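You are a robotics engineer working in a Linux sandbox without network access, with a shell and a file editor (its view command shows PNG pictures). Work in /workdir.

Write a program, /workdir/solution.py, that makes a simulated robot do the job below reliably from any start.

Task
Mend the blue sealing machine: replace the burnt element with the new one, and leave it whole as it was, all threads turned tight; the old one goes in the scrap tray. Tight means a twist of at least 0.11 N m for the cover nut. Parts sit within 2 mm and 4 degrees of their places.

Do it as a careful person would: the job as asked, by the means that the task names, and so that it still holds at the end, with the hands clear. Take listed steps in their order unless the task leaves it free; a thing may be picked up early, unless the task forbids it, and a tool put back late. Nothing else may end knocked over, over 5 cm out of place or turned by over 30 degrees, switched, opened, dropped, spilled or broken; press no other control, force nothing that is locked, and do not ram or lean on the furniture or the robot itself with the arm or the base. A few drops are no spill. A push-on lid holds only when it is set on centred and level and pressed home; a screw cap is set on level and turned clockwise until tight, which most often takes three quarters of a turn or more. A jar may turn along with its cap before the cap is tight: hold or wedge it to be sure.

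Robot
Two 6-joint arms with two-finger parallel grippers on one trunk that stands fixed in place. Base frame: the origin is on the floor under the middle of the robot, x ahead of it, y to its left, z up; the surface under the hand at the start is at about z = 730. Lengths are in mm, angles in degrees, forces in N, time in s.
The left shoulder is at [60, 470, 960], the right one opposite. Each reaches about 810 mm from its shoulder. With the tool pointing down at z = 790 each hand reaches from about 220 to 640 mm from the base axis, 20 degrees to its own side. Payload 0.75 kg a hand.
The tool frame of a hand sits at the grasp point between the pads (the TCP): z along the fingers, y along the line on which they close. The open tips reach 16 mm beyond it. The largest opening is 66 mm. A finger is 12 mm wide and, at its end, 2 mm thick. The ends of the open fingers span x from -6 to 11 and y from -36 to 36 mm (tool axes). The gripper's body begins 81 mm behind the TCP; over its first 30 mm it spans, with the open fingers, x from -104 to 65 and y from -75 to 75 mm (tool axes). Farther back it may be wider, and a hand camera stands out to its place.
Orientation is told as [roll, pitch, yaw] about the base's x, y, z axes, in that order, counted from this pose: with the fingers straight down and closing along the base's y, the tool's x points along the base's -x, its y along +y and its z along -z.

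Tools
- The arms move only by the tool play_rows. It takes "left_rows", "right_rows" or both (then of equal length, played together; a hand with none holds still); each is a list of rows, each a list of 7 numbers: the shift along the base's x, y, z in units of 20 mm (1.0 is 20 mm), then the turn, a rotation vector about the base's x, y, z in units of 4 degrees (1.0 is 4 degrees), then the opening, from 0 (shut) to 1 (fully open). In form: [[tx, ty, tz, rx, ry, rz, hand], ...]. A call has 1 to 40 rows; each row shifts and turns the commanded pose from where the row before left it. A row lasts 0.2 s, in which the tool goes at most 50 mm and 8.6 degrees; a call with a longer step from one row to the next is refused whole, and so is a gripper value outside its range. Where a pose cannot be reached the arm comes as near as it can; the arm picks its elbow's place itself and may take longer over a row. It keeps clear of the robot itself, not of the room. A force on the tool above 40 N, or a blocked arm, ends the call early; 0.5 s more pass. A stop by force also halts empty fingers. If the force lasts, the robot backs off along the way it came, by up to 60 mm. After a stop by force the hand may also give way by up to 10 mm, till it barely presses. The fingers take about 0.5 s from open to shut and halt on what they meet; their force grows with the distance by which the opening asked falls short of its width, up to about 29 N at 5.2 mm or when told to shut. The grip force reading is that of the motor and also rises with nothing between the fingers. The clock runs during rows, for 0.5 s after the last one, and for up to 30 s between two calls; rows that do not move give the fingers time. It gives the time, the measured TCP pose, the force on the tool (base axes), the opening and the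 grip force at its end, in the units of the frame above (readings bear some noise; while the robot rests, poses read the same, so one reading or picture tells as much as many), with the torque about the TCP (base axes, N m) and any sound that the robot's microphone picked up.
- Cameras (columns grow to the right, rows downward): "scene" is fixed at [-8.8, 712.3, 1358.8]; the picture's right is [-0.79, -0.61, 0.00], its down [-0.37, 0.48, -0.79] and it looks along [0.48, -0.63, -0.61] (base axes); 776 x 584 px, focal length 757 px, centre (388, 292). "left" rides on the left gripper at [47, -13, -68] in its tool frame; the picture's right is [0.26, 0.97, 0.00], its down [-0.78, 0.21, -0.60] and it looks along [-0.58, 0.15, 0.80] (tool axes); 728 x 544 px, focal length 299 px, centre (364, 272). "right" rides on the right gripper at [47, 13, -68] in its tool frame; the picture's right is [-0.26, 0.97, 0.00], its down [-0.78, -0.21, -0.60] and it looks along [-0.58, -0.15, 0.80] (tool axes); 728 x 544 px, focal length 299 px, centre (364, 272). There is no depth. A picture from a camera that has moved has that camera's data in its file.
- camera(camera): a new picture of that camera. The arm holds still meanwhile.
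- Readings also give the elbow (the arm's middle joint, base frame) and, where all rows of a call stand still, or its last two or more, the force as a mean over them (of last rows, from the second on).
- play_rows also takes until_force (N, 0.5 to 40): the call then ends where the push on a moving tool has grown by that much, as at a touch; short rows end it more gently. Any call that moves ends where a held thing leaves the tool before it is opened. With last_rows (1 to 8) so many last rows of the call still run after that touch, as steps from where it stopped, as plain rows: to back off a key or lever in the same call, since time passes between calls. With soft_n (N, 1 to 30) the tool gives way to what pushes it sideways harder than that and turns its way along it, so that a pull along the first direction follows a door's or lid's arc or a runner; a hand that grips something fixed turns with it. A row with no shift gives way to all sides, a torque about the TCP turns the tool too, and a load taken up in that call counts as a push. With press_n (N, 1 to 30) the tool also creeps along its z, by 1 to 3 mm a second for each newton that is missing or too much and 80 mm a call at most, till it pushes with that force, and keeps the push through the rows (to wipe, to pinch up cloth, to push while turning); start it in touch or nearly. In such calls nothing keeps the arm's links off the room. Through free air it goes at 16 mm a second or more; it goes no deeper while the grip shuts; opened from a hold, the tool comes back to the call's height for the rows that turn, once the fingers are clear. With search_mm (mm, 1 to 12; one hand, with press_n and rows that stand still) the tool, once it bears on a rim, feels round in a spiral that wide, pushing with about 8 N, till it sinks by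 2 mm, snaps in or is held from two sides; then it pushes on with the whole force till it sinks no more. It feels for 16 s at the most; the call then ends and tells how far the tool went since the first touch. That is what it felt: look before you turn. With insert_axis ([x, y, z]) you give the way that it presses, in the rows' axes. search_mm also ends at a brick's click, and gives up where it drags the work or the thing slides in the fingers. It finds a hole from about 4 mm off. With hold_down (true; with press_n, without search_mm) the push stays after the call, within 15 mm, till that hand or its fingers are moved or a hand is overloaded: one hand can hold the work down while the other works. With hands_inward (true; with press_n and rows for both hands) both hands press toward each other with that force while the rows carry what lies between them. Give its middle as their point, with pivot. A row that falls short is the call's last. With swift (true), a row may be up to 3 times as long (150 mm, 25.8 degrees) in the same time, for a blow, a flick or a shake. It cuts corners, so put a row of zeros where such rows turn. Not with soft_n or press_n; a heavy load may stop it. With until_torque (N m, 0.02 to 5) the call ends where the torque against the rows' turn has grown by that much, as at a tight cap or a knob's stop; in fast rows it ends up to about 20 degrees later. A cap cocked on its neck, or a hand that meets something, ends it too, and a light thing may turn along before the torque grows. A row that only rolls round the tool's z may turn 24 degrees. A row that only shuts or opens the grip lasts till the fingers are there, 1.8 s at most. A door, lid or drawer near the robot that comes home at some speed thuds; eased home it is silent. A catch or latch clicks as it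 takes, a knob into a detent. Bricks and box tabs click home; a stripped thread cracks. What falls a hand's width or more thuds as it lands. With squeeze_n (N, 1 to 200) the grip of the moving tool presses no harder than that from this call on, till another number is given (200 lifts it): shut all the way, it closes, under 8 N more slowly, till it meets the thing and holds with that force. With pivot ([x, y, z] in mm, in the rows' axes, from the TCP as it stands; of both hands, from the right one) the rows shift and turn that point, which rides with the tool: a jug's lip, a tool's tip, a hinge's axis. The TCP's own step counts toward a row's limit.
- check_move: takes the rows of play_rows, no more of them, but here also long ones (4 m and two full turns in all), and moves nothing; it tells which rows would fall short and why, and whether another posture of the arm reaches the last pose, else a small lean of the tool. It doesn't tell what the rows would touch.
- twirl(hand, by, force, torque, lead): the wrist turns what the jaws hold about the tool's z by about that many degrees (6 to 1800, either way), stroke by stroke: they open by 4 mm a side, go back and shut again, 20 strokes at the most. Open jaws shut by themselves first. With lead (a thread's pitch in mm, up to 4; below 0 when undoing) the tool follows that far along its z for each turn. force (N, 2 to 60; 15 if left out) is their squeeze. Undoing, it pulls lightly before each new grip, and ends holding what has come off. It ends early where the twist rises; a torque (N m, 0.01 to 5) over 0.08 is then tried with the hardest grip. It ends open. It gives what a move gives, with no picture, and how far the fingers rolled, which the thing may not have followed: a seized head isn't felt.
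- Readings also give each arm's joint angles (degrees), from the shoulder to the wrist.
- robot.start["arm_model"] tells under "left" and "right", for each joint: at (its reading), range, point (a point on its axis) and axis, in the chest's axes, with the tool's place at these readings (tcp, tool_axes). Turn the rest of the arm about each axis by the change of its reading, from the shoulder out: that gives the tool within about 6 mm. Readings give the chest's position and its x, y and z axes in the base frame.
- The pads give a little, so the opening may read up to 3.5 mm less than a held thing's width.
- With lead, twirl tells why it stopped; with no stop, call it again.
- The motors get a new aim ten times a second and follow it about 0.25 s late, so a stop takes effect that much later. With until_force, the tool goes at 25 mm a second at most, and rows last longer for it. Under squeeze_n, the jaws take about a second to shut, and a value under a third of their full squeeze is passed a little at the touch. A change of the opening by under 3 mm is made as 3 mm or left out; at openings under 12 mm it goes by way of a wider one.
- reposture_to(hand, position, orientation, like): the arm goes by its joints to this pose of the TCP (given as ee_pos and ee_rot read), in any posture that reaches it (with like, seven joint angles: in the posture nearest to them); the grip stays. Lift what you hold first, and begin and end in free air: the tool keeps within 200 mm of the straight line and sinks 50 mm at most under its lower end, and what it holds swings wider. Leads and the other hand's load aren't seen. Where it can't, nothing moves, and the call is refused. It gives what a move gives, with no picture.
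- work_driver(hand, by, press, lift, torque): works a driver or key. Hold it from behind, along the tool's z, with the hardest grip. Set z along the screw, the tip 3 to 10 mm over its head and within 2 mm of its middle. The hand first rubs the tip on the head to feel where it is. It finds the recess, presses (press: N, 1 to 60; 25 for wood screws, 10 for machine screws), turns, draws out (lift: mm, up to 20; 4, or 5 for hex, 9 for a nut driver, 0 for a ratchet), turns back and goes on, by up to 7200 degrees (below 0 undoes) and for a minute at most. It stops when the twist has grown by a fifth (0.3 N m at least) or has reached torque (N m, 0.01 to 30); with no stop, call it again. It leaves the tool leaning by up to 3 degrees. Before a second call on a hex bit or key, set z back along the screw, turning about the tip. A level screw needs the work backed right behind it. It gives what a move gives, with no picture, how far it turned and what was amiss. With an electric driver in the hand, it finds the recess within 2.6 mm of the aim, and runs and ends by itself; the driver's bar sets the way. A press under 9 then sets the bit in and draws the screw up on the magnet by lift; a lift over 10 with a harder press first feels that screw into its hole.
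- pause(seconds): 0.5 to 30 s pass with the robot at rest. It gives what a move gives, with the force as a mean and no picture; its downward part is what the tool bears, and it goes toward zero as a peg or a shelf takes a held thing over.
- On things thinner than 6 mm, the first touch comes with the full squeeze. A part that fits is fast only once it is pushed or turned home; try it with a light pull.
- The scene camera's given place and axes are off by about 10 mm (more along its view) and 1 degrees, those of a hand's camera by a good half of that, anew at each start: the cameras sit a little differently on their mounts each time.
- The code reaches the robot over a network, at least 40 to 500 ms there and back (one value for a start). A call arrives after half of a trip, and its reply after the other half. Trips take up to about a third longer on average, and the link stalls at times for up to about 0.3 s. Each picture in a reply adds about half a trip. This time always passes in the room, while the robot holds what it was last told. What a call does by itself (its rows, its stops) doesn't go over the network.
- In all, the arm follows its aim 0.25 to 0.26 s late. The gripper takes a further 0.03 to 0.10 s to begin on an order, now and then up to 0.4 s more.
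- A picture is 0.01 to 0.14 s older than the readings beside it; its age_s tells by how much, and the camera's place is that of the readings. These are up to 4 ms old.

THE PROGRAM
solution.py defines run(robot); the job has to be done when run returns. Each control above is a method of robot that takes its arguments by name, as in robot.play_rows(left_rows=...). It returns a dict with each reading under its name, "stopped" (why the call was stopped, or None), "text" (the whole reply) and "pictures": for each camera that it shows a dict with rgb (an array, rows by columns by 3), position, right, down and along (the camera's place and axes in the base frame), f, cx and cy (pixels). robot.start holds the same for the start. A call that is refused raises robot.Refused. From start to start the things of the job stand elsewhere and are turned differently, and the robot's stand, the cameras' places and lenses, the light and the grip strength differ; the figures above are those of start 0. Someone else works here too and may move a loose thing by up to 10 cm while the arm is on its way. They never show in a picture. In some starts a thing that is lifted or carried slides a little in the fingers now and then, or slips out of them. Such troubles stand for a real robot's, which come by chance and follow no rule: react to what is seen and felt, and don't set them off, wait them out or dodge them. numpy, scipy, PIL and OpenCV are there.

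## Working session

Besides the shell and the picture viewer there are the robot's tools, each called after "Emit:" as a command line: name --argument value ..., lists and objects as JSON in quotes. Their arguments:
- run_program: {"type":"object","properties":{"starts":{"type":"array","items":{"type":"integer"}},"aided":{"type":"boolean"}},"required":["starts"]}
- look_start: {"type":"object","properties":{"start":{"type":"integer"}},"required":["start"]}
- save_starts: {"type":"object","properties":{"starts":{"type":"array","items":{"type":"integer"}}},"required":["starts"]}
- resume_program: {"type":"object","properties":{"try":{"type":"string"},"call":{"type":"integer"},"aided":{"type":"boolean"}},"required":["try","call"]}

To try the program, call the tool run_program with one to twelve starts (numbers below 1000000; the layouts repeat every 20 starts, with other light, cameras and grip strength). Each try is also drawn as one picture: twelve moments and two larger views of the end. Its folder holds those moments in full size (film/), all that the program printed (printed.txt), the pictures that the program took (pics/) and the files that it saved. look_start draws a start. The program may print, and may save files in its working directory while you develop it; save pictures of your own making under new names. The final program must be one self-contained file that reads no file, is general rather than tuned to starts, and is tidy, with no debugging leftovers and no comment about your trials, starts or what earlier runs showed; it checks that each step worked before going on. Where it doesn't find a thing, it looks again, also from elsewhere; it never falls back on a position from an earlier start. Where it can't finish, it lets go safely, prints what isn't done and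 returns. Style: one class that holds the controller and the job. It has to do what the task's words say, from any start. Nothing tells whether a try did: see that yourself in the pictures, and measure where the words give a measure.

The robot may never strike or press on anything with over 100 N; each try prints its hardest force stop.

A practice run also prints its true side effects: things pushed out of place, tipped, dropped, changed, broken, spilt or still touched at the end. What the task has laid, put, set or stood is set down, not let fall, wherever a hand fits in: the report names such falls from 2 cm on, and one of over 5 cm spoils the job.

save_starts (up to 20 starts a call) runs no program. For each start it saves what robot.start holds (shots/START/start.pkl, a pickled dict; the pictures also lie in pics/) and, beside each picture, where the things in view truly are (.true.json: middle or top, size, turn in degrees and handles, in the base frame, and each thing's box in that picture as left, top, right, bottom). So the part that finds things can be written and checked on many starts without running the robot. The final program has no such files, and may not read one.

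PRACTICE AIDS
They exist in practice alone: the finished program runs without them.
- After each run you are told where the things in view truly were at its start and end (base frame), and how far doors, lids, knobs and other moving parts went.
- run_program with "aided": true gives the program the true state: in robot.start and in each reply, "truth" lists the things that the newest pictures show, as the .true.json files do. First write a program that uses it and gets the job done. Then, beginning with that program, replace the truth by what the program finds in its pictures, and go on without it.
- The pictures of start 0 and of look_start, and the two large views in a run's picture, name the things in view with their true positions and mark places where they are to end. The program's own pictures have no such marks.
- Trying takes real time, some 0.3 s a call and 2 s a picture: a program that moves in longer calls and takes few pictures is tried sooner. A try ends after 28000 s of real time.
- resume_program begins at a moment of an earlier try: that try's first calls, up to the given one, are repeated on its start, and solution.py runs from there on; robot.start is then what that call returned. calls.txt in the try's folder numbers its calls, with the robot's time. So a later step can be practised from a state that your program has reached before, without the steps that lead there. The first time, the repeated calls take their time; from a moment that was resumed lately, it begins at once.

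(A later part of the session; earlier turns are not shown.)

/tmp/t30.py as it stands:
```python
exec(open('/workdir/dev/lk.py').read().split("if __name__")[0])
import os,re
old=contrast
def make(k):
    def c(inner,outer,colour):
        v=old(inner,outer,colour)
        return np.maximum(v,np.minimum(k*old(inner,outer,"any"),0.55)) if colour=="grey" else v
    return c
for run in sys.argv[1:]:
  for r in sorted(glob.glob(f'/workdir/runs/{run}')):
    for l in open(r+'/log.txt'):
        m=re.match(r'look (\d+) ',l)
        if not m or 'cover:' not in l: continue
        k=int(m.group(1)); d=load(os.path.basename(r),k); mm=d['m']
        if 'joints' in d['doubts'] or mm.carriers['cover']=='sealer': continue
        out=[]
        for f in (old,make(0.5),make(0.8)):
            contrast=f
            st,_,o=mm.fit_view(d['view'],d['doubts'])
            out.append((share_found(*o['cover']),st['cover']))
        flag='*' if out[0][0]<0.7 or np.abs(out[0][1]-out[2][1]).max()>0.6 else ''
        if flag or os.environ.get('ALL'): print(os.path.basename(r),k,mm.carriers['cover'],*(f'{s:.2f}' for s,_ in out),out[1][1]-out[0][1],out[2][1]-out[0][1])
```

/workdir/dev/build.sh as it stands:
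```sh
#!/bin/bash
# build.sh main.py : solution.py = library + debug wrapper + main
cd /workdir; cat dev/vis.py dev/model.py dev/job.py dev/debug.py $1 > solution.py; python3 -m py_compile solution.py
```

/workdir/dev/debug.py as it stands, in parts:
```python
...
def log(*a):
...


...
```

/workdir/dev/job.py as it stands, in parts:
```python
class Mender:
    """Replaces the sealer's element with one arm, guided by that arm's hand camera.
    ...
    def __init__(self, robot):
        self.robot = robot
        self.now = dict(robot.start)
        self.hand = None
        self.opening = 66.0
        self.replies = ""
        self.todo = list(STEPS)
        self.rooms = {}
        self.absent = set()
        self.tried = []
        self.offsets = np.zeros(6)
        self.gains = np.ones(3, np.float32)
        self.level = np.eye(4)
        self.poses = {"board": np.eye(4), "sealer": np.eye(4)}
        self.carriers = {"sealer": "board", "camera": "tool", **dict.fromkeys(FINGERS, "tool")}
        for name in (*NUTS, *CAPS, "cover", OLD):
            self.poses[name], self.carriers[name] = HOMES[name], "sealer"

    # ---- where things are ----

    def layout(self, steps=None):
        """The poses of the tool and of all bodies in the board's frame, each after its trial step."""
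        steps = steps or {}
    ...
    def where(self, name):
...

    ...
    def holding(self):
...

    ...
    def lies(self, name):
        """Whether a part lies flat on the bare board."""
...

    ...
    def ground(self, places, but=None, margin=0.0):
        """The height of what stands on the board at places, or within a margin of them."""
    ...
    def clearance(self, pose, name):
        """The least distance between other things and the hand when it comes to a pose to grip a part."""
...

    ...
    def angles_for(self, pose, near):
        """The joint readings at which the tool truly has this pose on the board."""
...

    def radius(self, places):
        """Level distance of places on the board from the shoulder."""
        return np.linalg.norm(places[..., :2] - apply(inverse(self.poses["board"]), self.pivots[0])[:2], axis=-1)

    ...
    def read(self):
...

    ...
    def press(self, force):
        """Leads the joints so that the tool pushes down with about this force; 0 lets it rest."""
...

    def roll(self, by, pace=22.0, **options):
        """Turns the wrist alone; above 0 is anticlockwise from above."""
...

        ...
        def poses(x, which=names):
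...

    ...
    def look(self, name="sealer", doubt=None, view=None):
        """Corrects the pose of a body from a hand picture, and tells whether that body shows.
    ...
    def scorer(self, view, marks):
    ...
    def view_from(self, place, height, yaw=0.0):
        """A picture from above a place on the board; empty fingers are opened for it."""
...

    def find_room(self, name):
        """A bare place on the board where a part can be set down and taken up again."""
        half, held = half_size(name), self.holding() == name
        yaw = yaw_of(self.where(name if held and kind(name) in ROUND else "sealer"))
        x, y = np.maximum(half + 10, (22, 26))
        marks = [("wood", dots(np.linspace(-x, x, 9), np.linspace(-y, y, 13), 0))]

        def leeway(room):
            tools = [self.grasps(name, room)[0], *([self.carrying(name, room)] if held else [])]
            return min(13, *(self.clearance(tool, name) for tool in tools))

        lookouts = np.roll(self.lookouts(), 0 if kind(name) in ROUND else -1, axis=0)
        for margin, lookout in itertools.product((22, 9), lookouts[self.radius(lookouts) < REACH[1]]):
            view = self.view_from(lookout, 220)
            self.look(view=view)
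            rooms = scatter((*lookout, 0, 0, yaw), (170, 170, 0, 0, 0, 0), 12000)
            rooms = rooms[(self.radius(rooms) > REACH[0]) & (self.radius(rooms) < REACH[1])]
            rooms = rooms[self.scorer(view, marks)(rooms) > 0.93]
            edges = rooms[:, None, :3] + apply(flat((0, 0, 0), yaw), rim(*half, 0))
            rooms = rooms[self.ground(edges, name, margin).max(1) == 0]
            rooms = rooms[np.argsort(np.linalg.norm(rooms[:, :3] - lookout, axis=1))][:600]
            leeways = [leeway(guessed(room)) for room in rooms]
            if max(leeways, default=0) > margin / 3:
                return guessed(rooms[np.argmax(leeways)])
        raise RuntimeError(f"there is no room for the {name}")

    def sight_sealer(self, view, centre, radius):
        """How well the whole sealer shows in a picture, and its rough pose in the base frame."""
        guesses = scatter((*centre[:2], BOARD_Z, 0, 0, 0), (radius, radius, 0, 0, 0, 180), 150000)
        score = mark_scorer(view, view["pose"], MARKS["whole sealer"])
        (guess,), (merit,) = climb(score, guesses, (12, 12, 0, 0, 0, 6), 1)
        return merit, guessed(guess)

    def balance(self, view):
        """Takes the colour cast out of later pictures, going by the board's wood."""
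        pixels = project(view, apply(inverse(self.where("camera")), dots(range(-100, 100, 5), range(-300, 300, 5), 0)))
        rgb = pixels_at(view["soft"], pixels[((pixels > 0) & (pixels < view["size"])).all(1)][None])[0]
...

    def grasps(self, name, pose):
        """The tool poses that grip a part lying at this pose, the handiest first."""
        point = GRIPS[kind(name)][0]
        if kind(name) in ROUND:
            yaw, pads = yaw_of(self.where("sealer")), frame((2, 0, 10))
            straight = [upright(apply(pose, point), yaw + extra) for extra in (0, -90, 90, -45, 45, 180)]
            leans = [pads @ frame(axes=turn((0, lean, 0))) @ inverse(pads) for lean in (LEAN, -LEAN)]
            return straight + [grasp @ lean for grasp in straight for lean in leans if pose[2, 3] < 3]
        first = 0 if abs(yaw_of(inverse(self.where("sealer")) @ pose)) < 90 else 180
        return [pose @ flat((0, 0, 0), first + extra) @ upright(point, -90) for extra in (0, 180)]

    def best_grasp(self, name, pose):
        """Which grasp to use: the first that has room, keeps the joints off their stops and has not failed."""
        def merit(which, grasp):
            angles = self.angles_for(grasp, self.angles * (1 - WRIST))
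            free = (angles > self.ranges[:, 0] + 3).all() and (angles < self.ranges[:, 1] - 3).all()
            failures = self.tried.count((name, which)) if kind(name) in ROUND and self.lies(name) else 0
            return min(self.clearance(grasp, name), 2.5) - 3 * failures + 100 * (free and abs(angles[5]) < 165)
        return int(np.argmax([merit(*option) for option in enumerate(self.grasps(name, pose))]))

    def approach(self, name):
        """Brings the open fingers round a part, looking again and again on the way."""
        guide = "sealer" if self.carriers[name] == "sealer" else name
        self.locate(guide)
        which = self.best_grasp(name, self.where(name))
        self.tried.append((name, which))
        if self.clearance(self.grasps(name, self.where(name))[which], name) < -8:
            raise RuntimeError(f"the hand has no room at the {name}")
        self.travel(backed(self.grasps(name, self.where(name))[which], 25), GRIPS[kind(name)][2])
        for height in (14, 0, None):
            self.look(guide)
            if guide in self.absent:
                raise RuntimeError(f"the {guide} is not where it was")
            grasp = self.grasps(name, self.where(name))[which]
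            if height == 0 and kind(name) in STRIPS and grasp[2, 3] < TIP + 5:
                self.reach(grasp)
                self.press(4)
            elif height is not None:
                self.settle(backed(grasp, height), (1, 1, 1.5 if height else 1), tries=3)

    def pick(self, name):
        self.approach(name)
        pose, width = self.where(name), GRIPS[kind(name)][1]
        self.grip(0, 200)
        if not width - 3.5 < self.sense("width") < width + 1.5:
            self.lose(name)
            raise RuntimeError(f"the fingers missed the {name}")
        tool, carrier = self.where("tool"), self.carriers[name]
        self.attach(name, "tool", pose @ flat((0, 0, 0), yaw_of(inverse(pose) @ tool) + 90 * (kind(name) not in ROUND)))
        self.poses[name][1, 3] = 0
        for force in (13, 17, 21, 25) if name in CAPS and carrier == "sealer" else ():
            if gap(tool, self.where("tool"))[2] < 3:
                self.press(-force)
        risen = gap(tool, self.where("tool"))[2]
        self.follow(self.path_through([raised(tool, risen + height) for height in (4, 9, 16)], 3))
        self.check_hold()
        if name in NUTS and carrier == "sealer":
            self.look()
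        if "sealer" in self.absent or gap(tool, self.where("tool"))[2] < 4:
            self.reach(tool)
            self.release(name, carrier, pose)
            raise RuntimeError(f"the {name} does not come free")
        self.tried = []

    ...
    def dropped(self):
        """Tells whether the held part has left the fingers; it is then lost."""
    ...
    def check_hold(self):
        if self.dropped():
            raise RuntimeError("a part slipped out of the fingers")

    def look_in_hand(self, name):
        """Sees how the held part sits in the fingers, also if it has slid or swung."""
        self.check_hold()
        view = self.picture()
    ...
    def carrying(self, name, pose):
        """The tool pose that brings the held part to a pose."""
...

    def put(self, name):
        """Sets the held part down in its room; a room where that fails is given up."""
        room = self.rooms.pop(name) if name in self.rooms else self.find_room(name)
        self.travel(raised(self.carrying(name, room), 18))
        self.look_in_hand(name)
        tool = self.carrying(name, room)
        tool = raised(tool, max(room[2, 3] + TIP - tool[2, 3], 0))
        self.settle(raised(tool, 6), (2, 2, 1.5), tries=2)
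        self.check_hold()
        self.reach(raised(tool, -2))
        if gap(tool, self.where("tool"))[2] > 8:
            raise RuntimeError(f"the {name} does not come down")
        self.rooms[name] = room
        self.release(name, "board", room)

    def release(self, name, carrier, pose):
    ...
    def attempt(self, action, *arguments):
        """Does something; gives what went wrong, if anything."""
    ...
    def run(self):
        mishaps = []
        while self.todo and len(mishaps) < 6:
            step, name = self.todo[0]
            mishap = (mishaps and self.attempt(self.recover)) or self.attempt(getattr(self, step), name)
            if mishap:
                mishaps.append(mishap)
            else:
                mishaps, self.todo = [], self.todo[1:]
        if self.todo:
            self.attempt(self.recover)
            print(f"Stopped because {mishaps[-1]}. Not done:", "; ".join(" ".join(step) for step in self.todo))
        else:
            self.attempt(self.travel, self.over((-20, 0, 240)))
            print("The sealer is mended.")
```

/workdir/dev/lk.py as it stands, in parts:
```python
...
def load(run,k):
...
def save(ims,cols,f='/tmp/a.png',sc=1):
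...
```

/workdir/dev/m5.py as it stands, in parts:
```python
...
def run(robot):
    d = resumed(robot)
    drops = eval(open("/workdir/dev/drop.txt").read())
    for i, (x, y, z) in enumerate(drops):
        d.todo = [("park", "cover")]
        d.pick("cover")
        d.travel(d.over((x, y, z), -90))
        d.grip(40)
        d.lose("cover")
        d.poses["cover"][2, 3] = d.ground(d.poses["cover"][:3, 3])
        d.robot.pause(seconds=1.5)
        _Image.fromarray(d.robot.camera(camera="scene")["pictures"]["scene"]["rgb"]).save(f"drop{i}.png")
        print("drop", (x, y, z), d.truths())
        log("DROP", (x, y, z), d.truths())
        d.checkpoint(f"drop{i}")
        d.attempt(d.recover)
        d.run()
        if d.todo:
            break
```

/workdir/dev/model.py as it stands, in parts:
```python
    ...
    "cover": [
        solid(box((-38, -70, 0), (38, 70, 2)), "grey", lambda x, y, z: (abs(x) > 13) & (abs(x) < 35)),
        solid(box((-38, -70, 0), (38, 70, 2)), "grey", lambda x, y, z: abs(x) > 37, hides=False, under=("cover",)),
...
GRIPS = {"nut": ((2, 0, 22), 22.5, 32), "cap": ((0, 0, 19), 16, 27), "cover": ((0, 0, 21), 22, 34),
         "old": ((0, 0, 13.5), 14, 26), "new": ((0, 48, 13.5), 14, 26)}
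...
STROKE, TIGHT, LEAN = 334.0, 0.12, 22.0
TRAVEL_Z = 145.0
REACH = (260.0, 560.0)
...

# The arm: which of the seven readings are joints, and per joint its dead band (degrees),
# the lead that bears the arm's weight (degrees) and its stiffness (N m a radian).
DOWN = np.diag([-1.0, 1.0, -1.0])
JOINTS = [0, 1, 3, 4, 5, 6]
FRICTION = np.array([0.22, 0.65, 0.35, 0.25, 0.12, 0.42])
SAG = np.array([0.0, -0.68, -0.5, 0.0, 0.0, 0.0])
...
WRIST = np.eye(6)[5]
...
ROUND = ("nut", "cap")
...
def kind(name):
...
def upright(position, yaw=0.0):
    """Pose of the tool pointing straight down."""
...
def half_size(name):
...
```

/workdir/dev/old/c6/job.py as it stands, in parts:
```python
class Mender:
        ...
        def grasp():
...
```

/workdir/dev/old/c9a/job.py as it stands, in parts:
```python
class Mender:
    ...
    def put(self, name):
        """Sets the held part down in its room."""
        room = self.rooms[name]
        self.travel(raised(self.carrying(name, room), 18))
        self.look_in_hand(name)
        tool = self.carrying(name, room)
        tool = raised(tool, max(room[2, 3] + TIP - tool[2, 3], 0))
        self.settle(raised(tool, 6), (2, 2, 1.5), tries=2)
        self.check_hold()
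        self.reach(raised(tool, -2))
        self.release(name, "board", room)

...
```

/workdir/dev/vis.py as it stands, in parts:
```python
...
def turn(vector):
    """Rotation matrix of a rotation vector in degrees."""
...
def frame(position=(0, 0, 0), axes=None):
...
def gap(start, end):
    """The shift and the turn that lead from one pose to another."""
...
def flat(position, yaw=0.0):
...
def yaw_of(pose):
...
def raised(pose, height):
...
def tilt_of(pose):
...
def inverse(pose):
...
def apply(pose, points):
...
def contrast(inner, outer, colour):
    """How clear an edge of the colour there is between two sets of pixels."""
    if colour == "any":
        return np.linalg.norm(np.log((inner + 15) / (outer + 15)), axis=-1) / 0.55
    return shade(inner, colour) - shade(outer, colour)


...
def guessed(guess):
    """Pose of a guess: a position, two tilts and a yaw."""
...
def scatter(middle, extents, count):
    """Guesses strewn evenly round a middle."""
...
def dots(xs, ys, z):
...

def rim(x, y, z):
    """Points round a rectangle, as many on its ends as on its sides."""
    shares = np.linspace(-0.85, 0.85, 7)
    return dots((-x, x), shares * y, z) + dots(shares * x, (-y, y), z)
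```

```bash
cd /workdir && sed -i "s/ or mm.carriers\['cover'\]=='sealer': continue/ or mm.carriers['cover']!='sealer' or k%3: continue/; s/flag='\*' if out\[0\]\[0\]<0.7 or np.abs(out\[0\]\[1\]-out\[2\]\[1\]).max()>0.6/flag='*' if np.abs(out[0][1]-out[1][1]).max()>0.3/; s/out.append((share_found(\*o\['cover'\]),st\['cover'\]))/out.append((share_found(*o['cover']),np.r_[st['cover'][[0,1,5]],st['sealer'][[0,1,5]]]))/; s/for f in (old,make(0.5),make(0.8))/for f in (old,make(0.5))/; s/,out\[2\]\[1\]-out\[0\]\[1\])/)/" /tmp/t30.py && time python3 /tmp/t30.py '046_*' 2>&1 | cut -c1-170 | head -30
```

```text
046_start110 129 sealer 0.00 0.06 [-0.    0.06 -0.01  0.01  1.09 -0.1 ]
real	1m9.841s
user	1m13.735s
sys	0m0.554s
```

```bash
cd /workdir && python3 - <<'EOF'
p='dev/vis.py'; s=open(p).read()
s=s.replace('''    """How clear an edge of the colour there is between two sets of pixels."""
    if colour == "any":
        return np.linalg.norm(np.log((inner + 15) / (outer + 15)), axis=-1) / 0.55
''','''    """How clear an edge of the colour there is between two sets of pixels; steel is grey or mirrors anything."""
    if colour == "any":
        return np.linalg.norm(np.log((inner + 15) / (outer + 15)), axis=-1) / 0.55
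    if colour == "steel":
        return np.maximum(contrast(inner, outer, "grey"), np.minimum(contrast(inner, outer, "any") / 2, 0.55))
''')
open(p,'w').write(s)
p='dev/model.py'; s=open(p).read()
s=s.replace('(38, 70, 2)), "grey"','(38, 70, 2)), "steel"')
open(p,'w').write(s)
EOF
grep -c steel dev/model.py; echo "[(-35,0,145),(0,125,145),(-50,0,145)]" > dev/drop.txt; bash dev/build.sh dev/m5.py
```

```text
2
```

Emit:
resume_program --try "046_start110" --call 264 --aided true

```text
start 110: the program ran to its end; ended at 745 s after 105 calls; force stops 0; side effects: none; picture: runs/048_start110/film.png
truly, at the start (base frame, mm): new element middle [315.0, -50.0, 756.0], turned -90.0 degrees; non-stick cover middle [430.0, -160.0, 803.0], turned -90.0 degrees; terminal cap middle [430.0, -72.0, 815.0], turned -90.0 degrees; terminal cap middle [430.0, -248.0, 815.0], turned -90.0 degrees; cover nut middle [402.0, -118.0, 807.0], turned -90.0 degrees; cover nut middle [458.0, -202.0, 807.0], turned -90.0 degrees; burnt element middle [430.0, -160.0, 805.0], turned -90.0 degrees; sealing machine arm middle [430.0, -412.0, 843.0], turned to 178.0 degrees (shut 0.0, open 178.0); blue sealing machine middle [426.0, -160.0, 794.0], turned -90.0 degrees; scrap tray middle [310.0, -330.0, 751.0], turned -90.0 degrees; sealer repair work board middle [355.0, -180.0, 742.0], turned -90.0 degrees; sealer repair leaflet middle [695.0, -189.0, 863.0], turned -98.0 degrees
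truly, at the end (base frame, mm): new element middle [315.0, -50.0, 756.0], turned -90.0 degrees; non-stick cover middle [421.0, 11.0, 782.0], turned -88.0 degrees; terminal cap middle [422.0, -73.0, 815.0], turned -88.0 degrees; terminal cap middle [429.0, -249.0, 815.0], turned -88.0 degrees; cover nut middle [258.0, -124.0, 748.0], turned 131.0 degrees; cover nut middle [258.0, -172.0, 748.0], turned 107.0 degrees; burnt element middle [426.0, -161.0, 805.0], turned -88.0 degrees; scrap tray top [310.0, -330.0, 744.0], turned -90.0 degrees; blue sealing machine middle [421.0, -161.0, 794.0], turned -88.0 degrees; sealer repair work board middle [355.0, -180.0, 742.0], turned -90.0 degrees; kitchen scale tare button middle [514.0, 445.0, 779.0], slid to -0.0 (shut 0.0, open 2.0); sealer repair leaflet middle [695.0, -189.0, 863.0], turned -98.0 degrees; scrap tray middle [310.0, -330.0, 751.0], turned -90.0 degrees; marker pen middle [510.0, 630.0, 769.0], turned -172.0 degrees; sealing machine arm middle [434.0, -413.0, 843.0], turned to 178.0 degrees (shut 0.0, open 178.0); kitchen scale middle [600.0, 500.0, 769.0], turned -90.0 degrees
truly, parts that move: sealing machine arm turns from 0 (shut) to 178 (open) degrees: 178 at the start, 178 to 178 on the way, 178 at the end; kitchen scale tare button slides from 0 (shut) to 2 (open) mm: -0 at the start, -0 to -0 on the way, -0 at the end
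resumed /workdir/runs/046_start110/park_nut2.pkl
drop (-35, 0, 145) new(315,-50,756;-90;0) cover(394,-158,806;-88;17) cap(422,-73,815;-88;0) cap(429,-249,815;-88;0) nut(258,-124,748;131;0) nut(258,-172,748;107;0) old(426,-161,805;-88;0) sealer(421,-161,794;-88;0) tray(310,-330,751;-90;0)
The sealer is mended.
drop (0, 125, 145) new(315,-50,756;-90;0) cover(421,11,782;-88;31) cap(422,-73,815;-88;0) cap(429,-249,815;-88;0) nut(258,-124,748;131;0) nut(258,-172,748;107;0) old(426,-161,805;-88;0) sealer(421,-161,794;-88;0) tray(310,-330,751;-90;0)
mishap t=658 call 337 park cover a pose is out of reach
mishap t=675 call 343 park cover a pose is out of reach
mishap t=692 call 349 park cover a pose is out of reach
mishap t=709 call 355 park cover a pose is out of reach
mishap t=726 call 361 park cover a pose is out of reach
mishap t=743 call 367 park cover a pose is out of reach
Stopped because a pose is out of reach. Not done: park cover
```

```bash
cd /workdir && awk '/^DROP \(0/,0' runs/048_start110/log.txt | grep -vE "^      \.|truth" | cut -c1-220 | head -14; python3 - <<'EOF'
from PIL import Image
a=Image.open('/workdir/runs/048_start110/drop1.png')
a.crop((120,240,460,580)).resize((680,680),Image.LANCZOS).save('/tmp/b.png')
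EOF
```

```text
DROP (0, 125, 145) new(315,-50,756;-90;0) cover(421,11,782;-88;31) cap(422,-73,815;-88;0) cap(429,-249,815;-88;0) nut(258,-124,748;131;0) nut(258,-172,748;107;0) old(426,-161,805;-88;0) sealer(421,-161,794;-88;0) tray(31
== checkpoint drop1 329 630.2
spot 75 [333] cover in board of 2 0.00 False
spot 76 [333] cover in board of 4 0.81 [ -8.56 169.15  35.43] yaw 1.6 tilt 31.6
look 77 [333] board:0.89/507[-0.87 -0.3   0.05] sealer:0.95/274[ 1.35  1.45 -0.04] cover:0.81/233[ 0.5  -1.    1.27  0.32  0.61  0.39]
look 78 [335] board:0.69/8[-0.02  0.01  0.  ] sealer:0.69/8[ 0.   -0.17  0.01]
look 79 [337] board:0.87/332[ 0.06 -0.14 -0.04] sealer:0.92/109[1.1  1.44 0.03] cover:0.84/223[ 0.53  0.4  -1.81  0.43 -0.16  0.05]
== MISHAP park ('cover',) RuntimeError('a pose is out of reach') solve <- angles_for <- merit <- best_grasp <- approach <- pick <- park <- wrapped
== checkpoint mishap1 337 657.9
look 80 [341] board:0.35/4[-0.03  0.   -0.  ] sealer:0.35/4[-0.35  0.07 -0.08]
look 81 [343] board:0.86/354[-0.03 -0.04  0.1 ] sealer:0.89/125[0.93 1.85 0.15] cover:0.84/229[-0.35  0.43 -0.25 -0.04 -0.23  0.05]
== MISHAP park ('cover',) RuntimeError('a pose is out of reach') solve <- angles_for <- merit <- best_grasp <- approach <- pick <- park <- wrapped
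== checkpoint mishap2 343 674.8
look 82 [347] board:0.48/6[-0.19  0.03  0.  ] sealer:0.48/6[-0.25 -0.67 -0.06]
```

View /tmp/b.png

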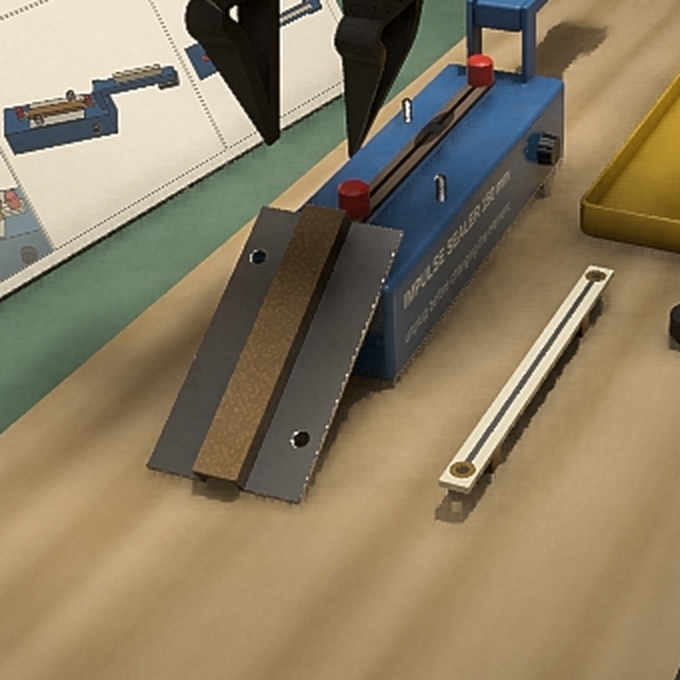

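```bash
cd /workdir && python3 - <<'EOF'
p='dev/job.py'; s=open(p).read()
old=s[s.index('    def grasps(self, name, pose):'):s.index('    def approach(self, name):')]
new='''    def grasps(self, name, pose):
        """The tool poses that grip a part lying at this pose, the handiest first; the later ones lean."""
        point, pads = GRIPS[kind(name)][0], frame((2, 0, 10))
        if kind(name) in ROUND:
            yaw = yaw_of(self.where("sealer"))
            square = [upright(apply(pose, point), yaw + extra) for extra in (0, -90, 90, -45, 45, 180)]
        else:
            first = 0 if abs(yaw_of(inverse(self.where("sealer")) @ pose)) < 90 else 180
            square = [pose @ flat((0, 0, 0), first + extra) @ upright(point, -90) for extra in (0, 180)]
        leans = [pads @ frame(axes=turn((0, lean, 0))) @ inverse(pads) for lean in (LEAN, -LEAN)]
        return square + [grasp @ lean for grasp in square for lean in leans if self.carriers[name] != "sealer"]

    def best_grasp(self, name, pose):
        """Which grasp to use: the first that is in reach, has room and has not failed."""
        def merit(which, grasp):
            failures = self.tried.count((name, which)) if kind(name) in ROUND and self.lies(name) else 0
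            reached = self.reachable(grasp) + self.reachable(raised(grasp, max(TRAVEL_Z - grasp[2, 3], 25)))
            return min(self.clearance(grasp, name), 2.5) - 3 * failures + 100 * reached
        return int(np.argmax([merit(*option) for option in enumerate(self.grasps(name, pose))]))

'''
s=s.replace(old,new)
s=s.replace('''    def radius(self, places):
''','''    def reachable(self, pose):
        """Whether the arm can take a pose with its joints off their stops."""
        try:
            angles = self.angles_for(pose, self.angles * (1 - WRIST))
        except RuntimeError:
            return False
        return bool((abs(angles - self.ranges.mean(1)) < np.ptp(self.ranges, axis=1) / 2 - SPARE).all())

    def radius(self, places):
''')
s=s.replace('''        self.tried = []

    def fetch(self, name):
        """Takes up a part that is to be fitted; if the hand has to lean for it, it is first moved into the open."""
        self.pick(name)
        if kind(name) in ROUND and tilt_of(self.poses[name]) > LEAN / 2:
            self.rooms[name] = self.find_room(name)
            self.put(name)
''','''        self.tried = []
        if self.leans_in_hand(name):
            self.rooms.pop(name, None)

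    def leans_in_hand(self, name):
        return tilt_of(self.poses[name]) > LEAN / 2

    def fetch(self, name):
        """Takes up a part that is to be fitted; if the hand has to lean for it, it is first moved into the open."""
        self.pick(name)
        if self.leans_in_hand(name):
            self.put(name)
''')
open(p,'w').write(s)
p='dev/model.py'; s=open(p).read()
s=s.replace('''# The arm: which of the seven readings are joints, and per joint its dead band (degrees),
# the lead that bears the arm's weight (degrees) and its stiffness (N m a radian).
''','''# The arm: which of the seven readings are joints, and per joint the range left spare, its dead band,
# the lead that bears the arm's weight (all degrees) and its stiffness (N m a radian).
''').replace('''FRICTION = np.array(''','''SPARE = np.array([3, 3, 3, 3, 3, 10])
FRICTION = np.array(''')
open(p,'w').write(s)
EOF
python3 - <<'EOF'
import pickle,numpy as np
d=pickle.load(open('/workdir/runs/046_start110/park_nut2.pkl','rb'))['state']; print(d['ranges'])
EOF
echo "[(0,125,145),(-55,0,145)]" > dev/drop.txt; bash dev/build.sh dev/m5.py
```

```text
[[-175.  175.]
 [-104.   70.]
 [   2.  178.]
 [-175.  175.]
 [-105.  126.]
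 [-175.  175.]]
```

Emit:
resume_program --try "046_start110" --call 264 --aided true

```text
start 110: the program ran to its end; ended at 640 s after 58 calls; force stops 0; side effects: none; picture: runs/049_start110/film.png
truly, at the start (base frame, mm): new element middle [315.0, -50.0, 756.0], turned -90.0 degrees; non-stick cover middle [430.0, -160.0, 803.0], turned -90.0 degrees; terminal cap middle [430.0, -72.0, 815.0], turned -90.0 degrees; terminal cap middle [430.0, -248.0, 815.0], turned -90.0 degrees; cover nut middle [402.0, -118.0, 807.0], turned -90.0 degrees; cover nut middle [458.0, -202.0, 807.0], turned -90.0 degrees; burnt element middle [430.0, -160.0, 805.0], turned -90.0 degrees; sealing machine arm middle [430.0, -412.0, 843.0], turned to 178.0 degrees (shut 0.0, open 178.0); blue sealing machine middle [426.0, -160.0, 794.0], turned -90.0 degrees; scrap tray middle [310.0, -330.0, 751.0], turned -90.0 degrees; sealer repair work board middle [355.0, -180.0, 742.0], turned -90.0 degrees; sealer repair leaflet middle [695.0, -189.0, 863.0], turned -98.0 degrees
truly, at the end (base frame, mm): new element middle [315.0, -50.0, 756.0], turned -90.0 degrees; non-stick cover middle [419.0, -8.0, 790.0], turned -88.0 degrees; terminal cap middle [422.0, -73.0, 815.0], turned -88.0 degrees; terminal cap middle [429.0, -249.0, 815.0], turned -88.0 degrees; cover nut middle [258.0, -124.0, 748.0], turned 131.0 degrees; cover nut middle [258.0, -172.0, 748.0], turned 107.0 degrees; burnt element middle [425.0, -161.0, 805.0], turned -88.0 degrees; scrap tray top [310.0, -330.0, 744.0], turned -90.0 degrees; blue sealing machine middle [421.0, -161.0, 794.0], turned -88.0 degrees; sealer repair work board middle [355.0, -180.0, 742.0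], turned -90.0 degrees; sealer repair leaflet middle [695.0, -189.0, 863.0], turned -98.0 degrees; kitchen scale tare button middle [514.0, 445.0, 779.0], slid to -0.0 (shut 0.0, open 2.0); scrap tray middle [310.0, -330.0, 751.0], turned -90.0 degrees; marker pen middle [510.0, 630.0, 769.0], turned -172.0 degrees; sealing machine arm middle [434.0, -413.0, 843.0], turned to 178.0 degrees (shut 0.0, open 178.0); kitchen scale middle [600.0, 500.0, 769.0], turned -90.0 degrees
truly, parts that move: sealing machine arm turns from 0 (shut) to 178 (open) degrees: 178 at the start, 178 to 178 on the way, 178 at the end; kitchen scale tare button slides from 0 (shut) to 2 (open) mm: -0 at the start, -0 to -0 on the way, -0 at the end
resumed /workdir/runs/046_start110/park_nut2.pkl
drop (0, 125, 145) new(315,-50,756;-90;0) cover(419,-8,790;-88;40) cap(429,-249,815;-88;0) nut(258,-124,748;131;0) nut(258,-172,748;107;0) old(425,-161,805;-88;0) sealer(421,-161,794;-88;0) tray(310,-330,751;-90;0)
mishap t=550 call 290 park cover a pose is out of reach
mishap t=567 call 296 park cover a pose is out of reach
mishap t=584 call 302 park cover a pose is out of reach
mishap t=602 call 308 park cover a pose is out of reach
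mishap t=620 call 314 park cover a pose is out of reach
mishap t=637 call 320 park cover a pose is out of reach
Stopped because a pose is out of reach. Not done: park cover
```

```bash
cd /workdir && awk '/^DROP \(0/,0' runs/049_start110/log.txt | grep -vE "^      \.|truth" | cut -c1-220 | head -9; cat > /tmp/t31.py <<'EOF'
exec(open('/workdir/dev/lk.py').read().split("if __name__")[0])
d=pickle.load(open(sys.argv[1],'rb')); m=Mender.__new__(Mender); m.__dict__.update(d['state'])
p=m.where('cover')
for g in m.grasps('cover',p):
    print(g[:3,3],f'{tilt_of(g):.0f}',m.radius(g[:3,3]).round(),m.reachable(g),m.reachable(raised(g,max(145-g[2,3],25))),round(m.clearance(g,'cover'),1))
for r in (500,550,600,620,640,660,680,700):
    sh=apply(inverse(m.poses['board']),m.pivots[0])
    print(r,[[int(m.reachable(upright((sh[0]+r*.6,sh[1]+r*.8,z),53)@frame(axes=turn((0,l,0))))) for l in (-22,0,22)] for z in (20,145,220)])
EOF
python3 /tmp/t31.py runs/049_start110/mishap1.pkl
```

```text
DROP (0, 125, 145) new(315,-50,756;-90;0) cover(419,-8,790;-88;40) cap(429,-249,815;-88;0) nut(258,-124,748;131;0) nut(258,-172,748;107;0) old(425,-161,805;-88;0) sealer(421,-161,794;-88;0) tray(310,-330,751;-90;0)
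== checkpoint drop0 282 522.2
spot 61 [286] cover in board of 2 0.15 [ 4.23 98.52 54.83] yaw 21.8 tilt 0.0
spot 62 [286] cover in board of 4 0.69 [ -9.25 149.37  43.06] yaw 2.0 tilt 40.4
look 63 [286] board:0.80/474[-0.97 -0.2   0.08] sealer:0.90/256[ 1.33  1.13 -0.02] cover:0.69/219[-0.06 -1.3   1.14  0.35 -0.08 -0.06]
look 64 [288] board:0.48/6[-0.22  0.04  0.  ] sealer:0.48/6[-0.23 -0.8  -0.05]
look 65 [290] board:0.72/352[-0.16 -0.06  0.15] sealer:0.86/123[0.85 1.7  0.09] cover:0.64/229[-0.5  -0.1  -0.15 -0.27 -0.32 -0.4 ]
== MISHAP park ('cover',) RuntimeError('a pose is out of reach') solve <- angles_for <- path_through <- move <- travel <- approach <- pick <- park <- wrapped
== checkpoint mishap1 290 549.5
[-10.55 162.48  60.74] 40 594.0 False False 17.6
[-10.55 162.48  60.74] 40 594.0 False False 13.0
[-10.43 158.78  61.94] 18 592.0 False False 18.8
[-10.63 165.46  58.24] 62 597.0 False False 17.4
[-10.57 164.27  57.28] 62 596.0 False False 13.9
[-10.48 159.52  63.27] 18 592.0 False False 13.9
500 [[1, 1, 1], [1, 1, 1], [1, 1, 0]]
550 [[1, 1, 0], [1, 1, 0], [1, 1, 0]]
600 [[1, 0, 0], [1, 0, 0], [1, 0, 0]]
620 [[1, 0, 0], [1, 0, 0], [1, 0, 0]]
640 [[1, 0, 0], [1, 0, 0], [1, 0, 0]]
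660 [[1, 0, 0], [1, 0, 0], [0, 0, 0]]
680 [[0, 0, 0], [0, 0, 0], [0, 0, 0]]
700 [[0, 0, 0], [0, 0, 0], [0, 0, 0]]
```

```bash
cd /workdir && grep -A3 "look 5[0-9] " runs/046_start110/log.txt | head -0; awk '/checkpoint park_nut2/,/checkpoint park_cover/' runs/046_start110/log.txt | grep "^      \." | cut -c1-80 | sed -n 10,16p; echo "[(-110,-50,145),(-110,-295,145),(-55,0,145)]" > dev/drop.txt
```

```text
      . [278] t=524.6 p=[ 0.58 -0.63 77.5 ] yaw=-90.1 tilt=[0.2  0.02] F=[3.2, 2
      . [280] t=526.3 p=[-0.12  0.28 77.74] yaw=-90.1 tilt=[-0.13 -0.07] F=[-1.4
      . [281] t=529.1 p=[-0.49  0.12 90.65] yaw=-90.1 tilt=[-0.41 -0.29] F=[-0.2
      . [283] t=539.6 p=[ -98.98 -378.72   44.82] yaw=-89.8 tilt=[ 0.87 -0.2 ] F
      . [285] t=541.3 p=[-103.86 -378.65   25.94] yaw=-90.0 tilt=[1.09 0.2 ] F=[
      . [286] t=543.1 p=[-104.39 -379.09   20.97] yaw=-90.0 tilt=[0.79 0.31] F=[
      . [287] t=544.3 p=[-104.49 -378.82   21.15] yaw=-90.2 tilt=[0.69 0.41] F=[
```

Emit:
resume_program --try "046_start110" --call 264 --aided true

```text
start 110: the program ran to its end; ended at 1109 s after 235 calls; force stops 0; side effects: seal cover is still touched; picture: runs/050_start110/film.png
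truly, at the start (base frame, mm): new element middle [315.0, -50.0, 756.0], turned -90.0 degrees; non-stick cover middle [430.0, -160.0, 803.0], turned -90.0 degrees; terminal cap middle [430.0, -72.0, 815.0], turned -90.0 degrees; terminal cap middle [430.0, -248.0, 815.0], turned -90.0 degrees; cover nut middle [402.0, -118.0, 807.0], turned -90.0 degrees; cover nut middle [458.0, -202.0, 807.0], turned -90.0 degrees; burnt element middle [430.0, -160.0, 805.0], turned -90.0 degrees; sealing machine arm middle [430.0, -412.0, 843.0], turned to 178.0 degrees (shut 0.0, open 178.0); blue sealing machine middle [426.0, -160.0, 794.0], turned -90.0 degrees; scrap tray middle [310.0, -330.0, 751.0], turned -90.0 degrees; sealer repair work board middle [355.0, -180.0, 742.0], turned -90.0 degrees; sealer repair leaflet middle [695.0, -189.0, 863.0], turned -98.0 degrees
truly, at the end (base frame, mm): new element middle [315.0, -50.0, 756.0], turned -90.0 degrees; non-stick cover middle [271.0, -129.0, 948.0], turned 2.0 degrees; terminal cap middle [422.0, -73.0, 815.0], turned -88.0 degrees; terminal cap middle [429.0, -249.0, 815.0], turned -88.0 degrees; cover nut middle [258.0, -123.0, 748.0], turned 131.0 degrees; cover nut middle [258.0, -172.0, 748.0], turned 107.0 degrees; burnt element middle [425.0, -161.0, 805.0], turned -88.0 degrees; scrap tray top [310.0, -330.0, 744.0], turned -90.0 degrees; sealer repair work board middle [355.0, -180.0, 742.0], turned -90.0 degrees; blue sealing machine middle [421.0, -161.0, 794.0], turned -88.0 degrees; scrap tray middle [310.0, -330.0, 751.0], turned -90.0 degrees; kitchen scale tare button middle [514.0, 445.0, 779.0], slid to -0.0 (shut 0.0, open 2.0); sealing machine arm middle [434.0, -413.0, 843.0], turned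 to 178.0 degrees (shut 0.0, open 178.0); marker pen middle [510.0, 630.0, 769.0], turned -172.0 degrees; kitchen scale middle [600.0, 500.0, 769.0], turned -90.0 degrees; sealer repair leaflet middle [695.0, -189.0, 863.0], turned -98.0 degrees
truly, parts that move: sealing machine arm turns from 0 (shut) to 178 (open) degrees: 178 at the start, 178 to 178 on the way, 178 at the end; kitchen scale tare button slides from 0 (shut) to 2 (open) mm: -0 at the start, -0 to -0 on the way, -0 at the end
resumed /workdir/runs/046_start110/park_nut2.pkl
drop (-110, -50, 145) new(315,-50,756;-90;0) cover(321,-214,768;-88;0) cap(422,-73,815;-88;0) cap(429,-249,815;-88;0) nut(258,-124,748;131;0) nut(258,-172,748;107;0) old(425,-161,805;-88;0) sealer(421,-161,794;-88;0) tray(310,-330,751;-90;0)
The sealer is mended.
drop (-110, -295, 145) new(315,-50,756;-90;0) cover(327,-463,766;-88;16) cap(422,-73,815;-88;0) cap(429,-249,815;-88;0) nut(258,-124,748;131;0) nut(258,-172,748;107;0) old(425,-161,805;-88;0) tray(310,-330,751;-90;0) sealer(421,-161,794;-88;0)
mishap t=724 call 366 park cover something is in the way
mishap t=793 call 389 recover there is no room for the cover
mishap t=857 call 411 recover there is no room for the cover
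mishap t=922 call 433 recover there is no room for the cover
mishap t=987 call 455 recover there is no room for the cover
mishap t=1049 call 477 recover there is no room for the cover
mishap t=1109 call 499 recover there is no room for the cover
Stopped because there is no room for the cover. Not done: park cover
```

```bash
cd /workdir && awk '/^DROP \(-110, -295/,/mishap2/' runs/050_start110/log.txt | grep -vE "truth" | cut -c1-150 | head -62 | tail -48
```

```text
      . [338] t=652.6 p=[  77.11 -151.86  215.03] yaw=-0.2 tilt=[-0.47  0.12] F=[-1.4, 0.5, -4.3] M=[0.07, -0.06, -0.09] w=65.9 g=0.1 lag=[-0.3  -0.91
look 81 [339] board:1.00/49[ 0.02 -0.02  0.02] sealer:1.00/49[ 0.96  1.93 -0.33]
      . [340] t=659.3 p=[-152.23   38.62  223.89] yaw=-0.5 tilt=[0.52 0.16] F=[5.4, 6.9, -0.4] M=[0.03, -0.08, 0.09] w=65.9 g=0.0 lag=[ 0.37 -0.5   0.
look 82 [341] board:0.93/119[-0.23  0.03 -0.08] sealer:0.93/119[-0.06 -0.78 -0.27]
      . [342] t=666.8 p=[-101.7  -328.48  221.47] yaw=0.5 tilt=[-0.03  0.33] F=[-6.3, 1.5, -2.5] M=[0.02, -0.09, -0.09] w=65.9 g=0.1 lag=[-0.16  0.59 
look 83 [343] board:0.00/0[0. 0. 0.] sealer:0.00/0[0. 0. 0.]
      . [344] t=673.5 p=[-79.86  57.92 217.76] yaw=0.1 tilt=[ 0.06 -0.59] F=[-5.6, -8.2, -2.7] M=[0.1, -0.04, 0.09] w=65.9 g=0.1 lag=[ 0.32  0.41 -0.4
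look 84 [345] board:0.83/128[-0.13 -0.05 -0.19] sealer:0.83/128[0.21 0.33 0.03]
      . [346] t=677.5 p=[-100.7  -127.35  224.61] yaw=0.4 tilt=[0.87 0.51] F=[6.0, 4.3, 1.4] M=[-0.05, -0.02, 0.04] w=65.9 g=0.1 lag=[-0.53 -0.14  0.5
look 85 [347] board:0.76/88[-1.45  0.05 -0.06] sealer:0.76/88[0.12 0.4  0.17]
      . [348] t=682.3 p=[  77.32 -153.08  216.02] yaw=0.1 tilt=[-0.19  0.1 ] F=[-11.1, -2.0, -2.1] M=[0.03, -0.05, -0.11] w=65.9 g=0.1 lag=[-0.2   0.5
look 86 [349] board:1.00/46[ 0.02 -0.02  0.02] sealer:1.00/46[ 0.53  2.1  -0.22]
      . [350] t=689.1 p=[-152.27   37.77  224.8 ] yaw=-0.7 tilt=[0.62 0.26] F=[5.8, 7.5, 0.7] M=[0.02, 0.04, 0.1] w=65.9 g=0.0 lag=[ 0.43 -0.15  0.32 
look 87 [351] board:0.93/117[-0.4   0.05 -0.05] sealer:0.93/117[-0.31 -0.69 -0.12]
      . [352] t=695.9 p=[ -99.21 -294.37  148.17] yaw=0.3 tilt=[0.01 0.14] F=[-5.2, 0.8, 0.4] M=[0.03, 0.12, -0.16] w=65.9 g=0.1 lag=[-0.15  0.89  0.0
look 88 [353] board:0.96/262[ 0.07 -0.02  0.01] sealer:0.00/0[0. 0. 0.] cover:0.96/262[0.07 0.15 0.19 0.   0.02 0.04]
      . [354] t=702.9 p=[-107.05 -309.68   65.89] yaw=-90.9 tilt=[ 1.68 15.09] F=[1.8, -0.3, 3.7] M=[0.05, 0.12, 0.01] w=33.9 g=0.0 lag=[-0.54  1.25  
look 89 [355] board:0.64/216[ 0.21 -0.07  0.09] sealer:0.00/0[0. 0. 0.] cover:0.66/216[-1.17  0.42  0.57  0.14  1.73 -0.01]
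      . [356] t=704.4 p=[-111.39 -304.83   52.66] yaw=-90.2 tilt=[-0.4  16.19] F=[-5.9, 0.9, 3.0] M=[-0.03, 0.02, 0.03] w=33.9 g=0.1 lag=[ 0.07  0.77 
look 90 [357] board:0.73/208[ 0.15 -0.05  0.02] sealer:0.00/0[0. 0. 0.] cover:0.73/208[ 0.14 -0.2   0.45  0.04  0.04 -0.1 ]
      . [358] t=705.8 p=[-109.52 -301.37   40.2 ] yaw=-90.1 tilt=[-0.43 16.36] F=[0.4, -1.3, 2.9] M=[0.02, 0.12, 0.0] w=33.9 g=0.1 lag=[ 0.16  0.65  0
      . [359] t=707.0 p=[-109.66 -301.84   41.26] yaw=-90.1 tilt=[-0.04 15.9 ] F=[5.7, -2.1, -4.0] M=[0.02, 0.03, 0.17] w=33.9 g=0.0 lag=[ 0.09 -0.15 
look 91 [360] board:0.66/201[ 0.12 -0.04  0.02] sealer:0.00/0[0. 0. 0.] cover:0.66/201[-0.2   0.22  0.32  0.02  0.06 -0.08]
      . [361] t=708.7 p=[-109.54 -301.45   41.72] yaw=-90.1 tilt=[ 0.06 15.89] F=[5.7, -2.7, -0.2] M=[0.06, 0.07, 0.14] w=21.4 g=27.7 lag=[ 0.03 -0.04
      . [362] t=711.5 p=[-110.1  -301.57   58.41] yaw=-89.9 tilt=[ 0.11 15.88] F=[-2.0, 0.2, -7.7] M=[-0.04, -0.12, 0.02] w=21.4 g=28.0 lag=[ 0.07 -0.
      . [364] t=722.8 p=[-165.59   39.14   38.88] yaw=-90.0 tilt=[ 0.27 -0.7 ] F=[1.3, 0.9, 4.8] M=[-0.06, 0.11, 0.03] w=21.4 g=27.7 lag=[ 0.29  0.47 
look 92 [365] board:0.00/0[0. 0. 0.] sealer:0.00/0[0. 0. 0.] cover:0.65/188[ 0.12  0.46 -0.03 -0.2  -0.01 -0.33]
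      . [366] t=724.2 p=[-163.62   44.08   35.69] yaw=-90.0 tilt=[1.21 0.99] F=[0.6, -0.1, 22.6] M=[-0.12, 0.17, -0.07] w=21.4 g=28.5 lag=[ 0.24  1.76
== MISHAP park ('cover',) RuntimeError('something is in the way') move <- settle <- put <- park <- wrapped
== checkpoint mishap1 366 724.2
      . [367] t=725.5 p=[-163.71   44.38   35.69] yaw=-90.0 tilt=[1.21 0.99] F=[-1.4, -1.0, 9.9] M=[0.02, 0.1, -0.01] w=21.4 g=27.7 lag=[-0.03 -0.03  
      . [368] t=729.7 p=[-167.8    38.41  134.89] yaw=-89.8 tilt=[ 0.37 -0.19] F=[-0.3, -0.7, -5.5] M=[0.08, -0.02, -0.05] w=21.4 g=27.6 lag=[-0.11 -1
      . [370] t=741.6 p=[ -99.26 -333.47  220.18] yaw=0.1 tilt=[ 1.88 -0.89] F=[-5.0, 2.8, -2.9] M=[0.04, -0.14, -0.11] w=21.4 g=28.4 lag=[ 0.01  1.1 
look 93 [371] board:0.00/0[0. 0. 0.] sealer:0.00/0[0. 0. 0.]
      . [372] t=749.1 p=[-82.    57.75 216.72] yaw=0.5 tilt=[-0.23 -1.1 ] F=[-0.3, -0.1, -5.6] M=[0.08, -0.13, -0.07] w=21.4 g=28.4 lag=[-0.46 -0.67 -
look 94 [373] board:0.62/20[-0.45  0.02 -0.03] sealer:0.62/20[-0.41  1.34  0.21]
      . [374] t=754.1 p=[-100.29 -130.78  225.51] yaw=-0.3 tilt=[0.67 0.62] F=[4.9, 4.4, -0.6] M=[0.01, -0.1, -0.09] w=21.4 g=28.1 lag=[-0.2   0.37  0
look 95 [375] board:0.78/65[-0.21 -0.05 -0.01] sealer:0.78/65[-0.26 -0.92 -0.11]
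      . [376] t=758.9 p=[  80.39 -153.19  218.2 ] yaw=-0.2 tilt=[0.07 0.11] F=[-12.0, -3.2, -3.3] M=[0.07, -0.09, -0.09] w=21.4 g=28.0 lag=[ 0.09  0.9
look 96 [377] board:0.82/10[ 0.   -0.    0.01] sealer:0.82/10[0.85 0.   0.04]
      . [378] t=764.3 p=[-151.89   37.07  222.89] yaw=-0.4 tilt=[ 0.52 -0.34] F=[-3.9, -7.4, -2.5] M=[0.11, 0.04, 0.08] w=21.4 g=28.0 lag=[ 0.41  1.25
look 97 [379] board:0.07/2[-0.  0.  0.] sealer:0.07/2[ 0.14 -0.26 -0.02]
      . [380] t=771.7 p=[ -96.46 -327.69  221.92] yaw=0.5 tilt=[0.05 0.46] F=[-5.0, 2.6, -1.0] M=[0.0, 0.01, 0.04] w=21.4 g=28.0 lag=[-0.09  0.52  0.1
look 98 [381] board:0.41/5[-0.24  0.04 -0.01] sealer:0.41/5[-0.77 -0.55 -0.19]
      . [382] t=779.1 p=[-79.19  60.86 218.66] yaw=0.1 tilt=[ 0.15 -0.28] F=[-1.2, -0.8, -5.3] M=[0.06, -0.09, 0.09] w=21.4 g=28.1 lag=[-0.17 -0.68 -0
look 99 [383] board:0.69/23[-0.37  0.05 -0.02] sealer:0.69/23[0.48 1.34 0.13]
      . [384] t=783.1 p=[ -97.62 -127.85  226.15] yaw=0.1 tilt=[1.06 0.63] F=[6.1, 4.4, 0.9] M=[-0.08, 0.05, -0.05] w=21.4 g=28.0 lag=[-0.21  0.07  0.
look 100 [385] board:0.79/69[ 0.05 -0.05 -0.02] sealer:0.79/69[-0.49 -0.22  0.05]
```

```bash
cd /workdir && python3 - <<'EOF'
p='dev/job.py'; s=open(p).read()
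old=s[s.index('    def find_room(self, name):'):s.index('    def sight_sealer(')]
new='''    def find_room(self, name):
        """A bare place on the board where a part can be set down and taken up again."""
        half, held = half_size(name), self.holding() == name
        yaw = yaw_of(self.where(name if held and kind(name) in ROUND else "sealer"))
        marks = [("wood", patch(*np.maximum(half + 10, (22, 26))))]

        def leeway(room):
            tools = [self.grasps(name, room)[0], *([self.carrying(name, room)] if held else [])]
            if held and not self.reachable(raised(tools[-1], TRAVEL_Z)):
                return 0
            return min(13, *(self.clearance(tool, name) for tool in tools))

        lookouts = np.roll(self.lookouts(), 0 if kind(name) in ROUND else -1, axis=0)
        lookouts = lookouts[self.radius(lookouts) < REACH[1]]
        for (margin, spread), lookout in itertools.product(((22, 170), (9, 270)), lookouts):
            view = self.view_from(lookout, 220)
            self.look(view=view)
            rooms = scatter((*lookout, 0, 0, yaw), (spread, spread, 0, 0, 0, 0), 70 * spread)
            rooms = rooms[(self.radius(rooms) > REACH[0]) & (self.radius(rooms) < REACH[1])]
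            rooms = rooms[self.scorer(view, marks)(rooms) > 0.93]
            covered = rooms[:, None, :3] + apply(flat((0, 0, 0), yaw), patch(*half))
            rooms = rooms[self.ground(covered, name, margin).max(1) == 0]
            rooms = rooms[np.argsort(np.linalg.norm(rooms[:, :3] - lookout, axis=1))][:600]
            leeways = [leeway(guessed(room)) for room in rooms]
            if max(leeways, default=0) > margin / 3:
                return guessed(rooms[np.argmax(leeways)])
        raise RuntimeError(f"there is no room for the {name}")

    def room_for(self, name):
        """The room that a part has been given, while nothing else has got there; or else a new one."""
        room = self.rooms.get(name)
        if room is None or self.ground(apply(room, patch(*half_size(name))), name, 5).max() > room[2, 3] + 2:
            self.rooms[name] = self.find_room(name)
        return self.rooms[name]

'''
s=s.replace(old,new)
s=s.replace('''        """Sets the held part down in its room; a room where that fails is given up."""
        room = self.rooms.pop(name) if name in self.rooms else self.find_room(name)
''','''        """Sets the held part down in its room."""
        room = self.room_for(name)
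''')
s=s.replace('''        self.rooms[name] = room
        self.release(name, "board", room)''','''        self.release(name, "board", room)''')
s=s.replace('''            self.rooms[name] = self.find_room(name)
            self.pick(name)
            self.put(name)
''','''            self.room_for(name)
            self.pick(name)
            self.put(name)
''')
s=s.replace('''        self.dropped()
        self.press(0)
''','''        self.dropped()
        held = self.holding()
        if held in self.rooms and np.linalg.norm(gap(self.where(held), self.rooms[held])[:3]) < 50:
            del self.rooms[held]
        self.press(0)
''')
open(p,'w').write(s)
p='dev/vis.py'; s=open(p).read()
s=s.replace('''def rim(x, y, z):''','''def patch(x, y):
    """Points all over a rectangle on the ground."""
    return dots(np.linspace(-x, x, 9), np.linspace(-y, y, 13), 0)


def rim(x, y, z):''')
open(p,'w').write(s)
EOF
grep -n "rooms" dev/job.py
```

```text
17:        self.rooms = {}
454:            rooms = scatter((*lookout, 0, 0, yaw), (spread, spread, 0, 0, 0, 0), 70 * spread)
455:            rooms = rooms[(self.radius(rooms) > REACH[0]) & (self.radius(rooms) < REACH[1])]
456:            rooms = rooms[self.scorer(view, marks)(rooms) > 0.93]
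457:            covered = rooms[:, None, :3] + apply(flat((0, 0, 0), yaw), patch(*half))
458:            rooms = rooms[self.ground(covered, name, margin).max(1) == 0]
459:            rooms = rooms[np.argsort(np.linalg.norm(rooms[:, :3] - lookout, axis=1))][:600]
460:            leeways = [leeway(guessed(room)) for room in rooms]
462:                return guessed(rooms[np.argmax(leeways)])
467:        room = self.rooms.get(name)
469:            self.rooms[name] = self.find_room(name)
470:        return self.rooms[name]
596:            self.rooms.pop(name, None)
843:        self.rooms[name] = self.where("tray") @ frame((0, 0, 4))
864:            self.rooms.setdefault(name, self.where(name))
891:        if held in self.rooms and np.linalg.norm(gap(self.where(held), self.rooms[held])[:3]) < 50:
892:            del self.rooms[held]
```

```bash
cd /workdir && python3 - <<'EOF'
p='dev/job.py'; s=open(p).read()
s=s.replace('''    def put(self, name):
        """Sets the held part down in its room."""
        room = self.room_for(name)
''','''    def put(self, name, room=None):
        """Sets the held part down, in its own room unless told another."""
        room = self.room_for(name) if room is None else room
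''')
s=s.replace('''        tool, carrier = self.where("tool"), self.carriers[name]
''','''        tool, carrier, self.source = self.where("tool"), self.carriers[name], pose
''')
s=s.replace('''        self.rooms = {}
''','''        self.rooms = {}
        self.source = None
''')
s=s.replace('''            self.attempt(self.recover)
            print(f"Stopped''','''            if self.attempt(self.recover) and self.holding():
                self.attempt(self.put, self.holding(), self.source)
            print(f"Stopped''')
open(p,'w').write(s)
EOF
echo "[(-110,-295,145),(-55,0,145)]" > dev/drop.txt; sed -i 's/d.todo = \[("park", "cover")\]/d.todo = [("park", "cover")]; d.room_for("cover")/' dev/m5.py; bash dev/build.sh dev/m5.py
```

```text
(no output)
```

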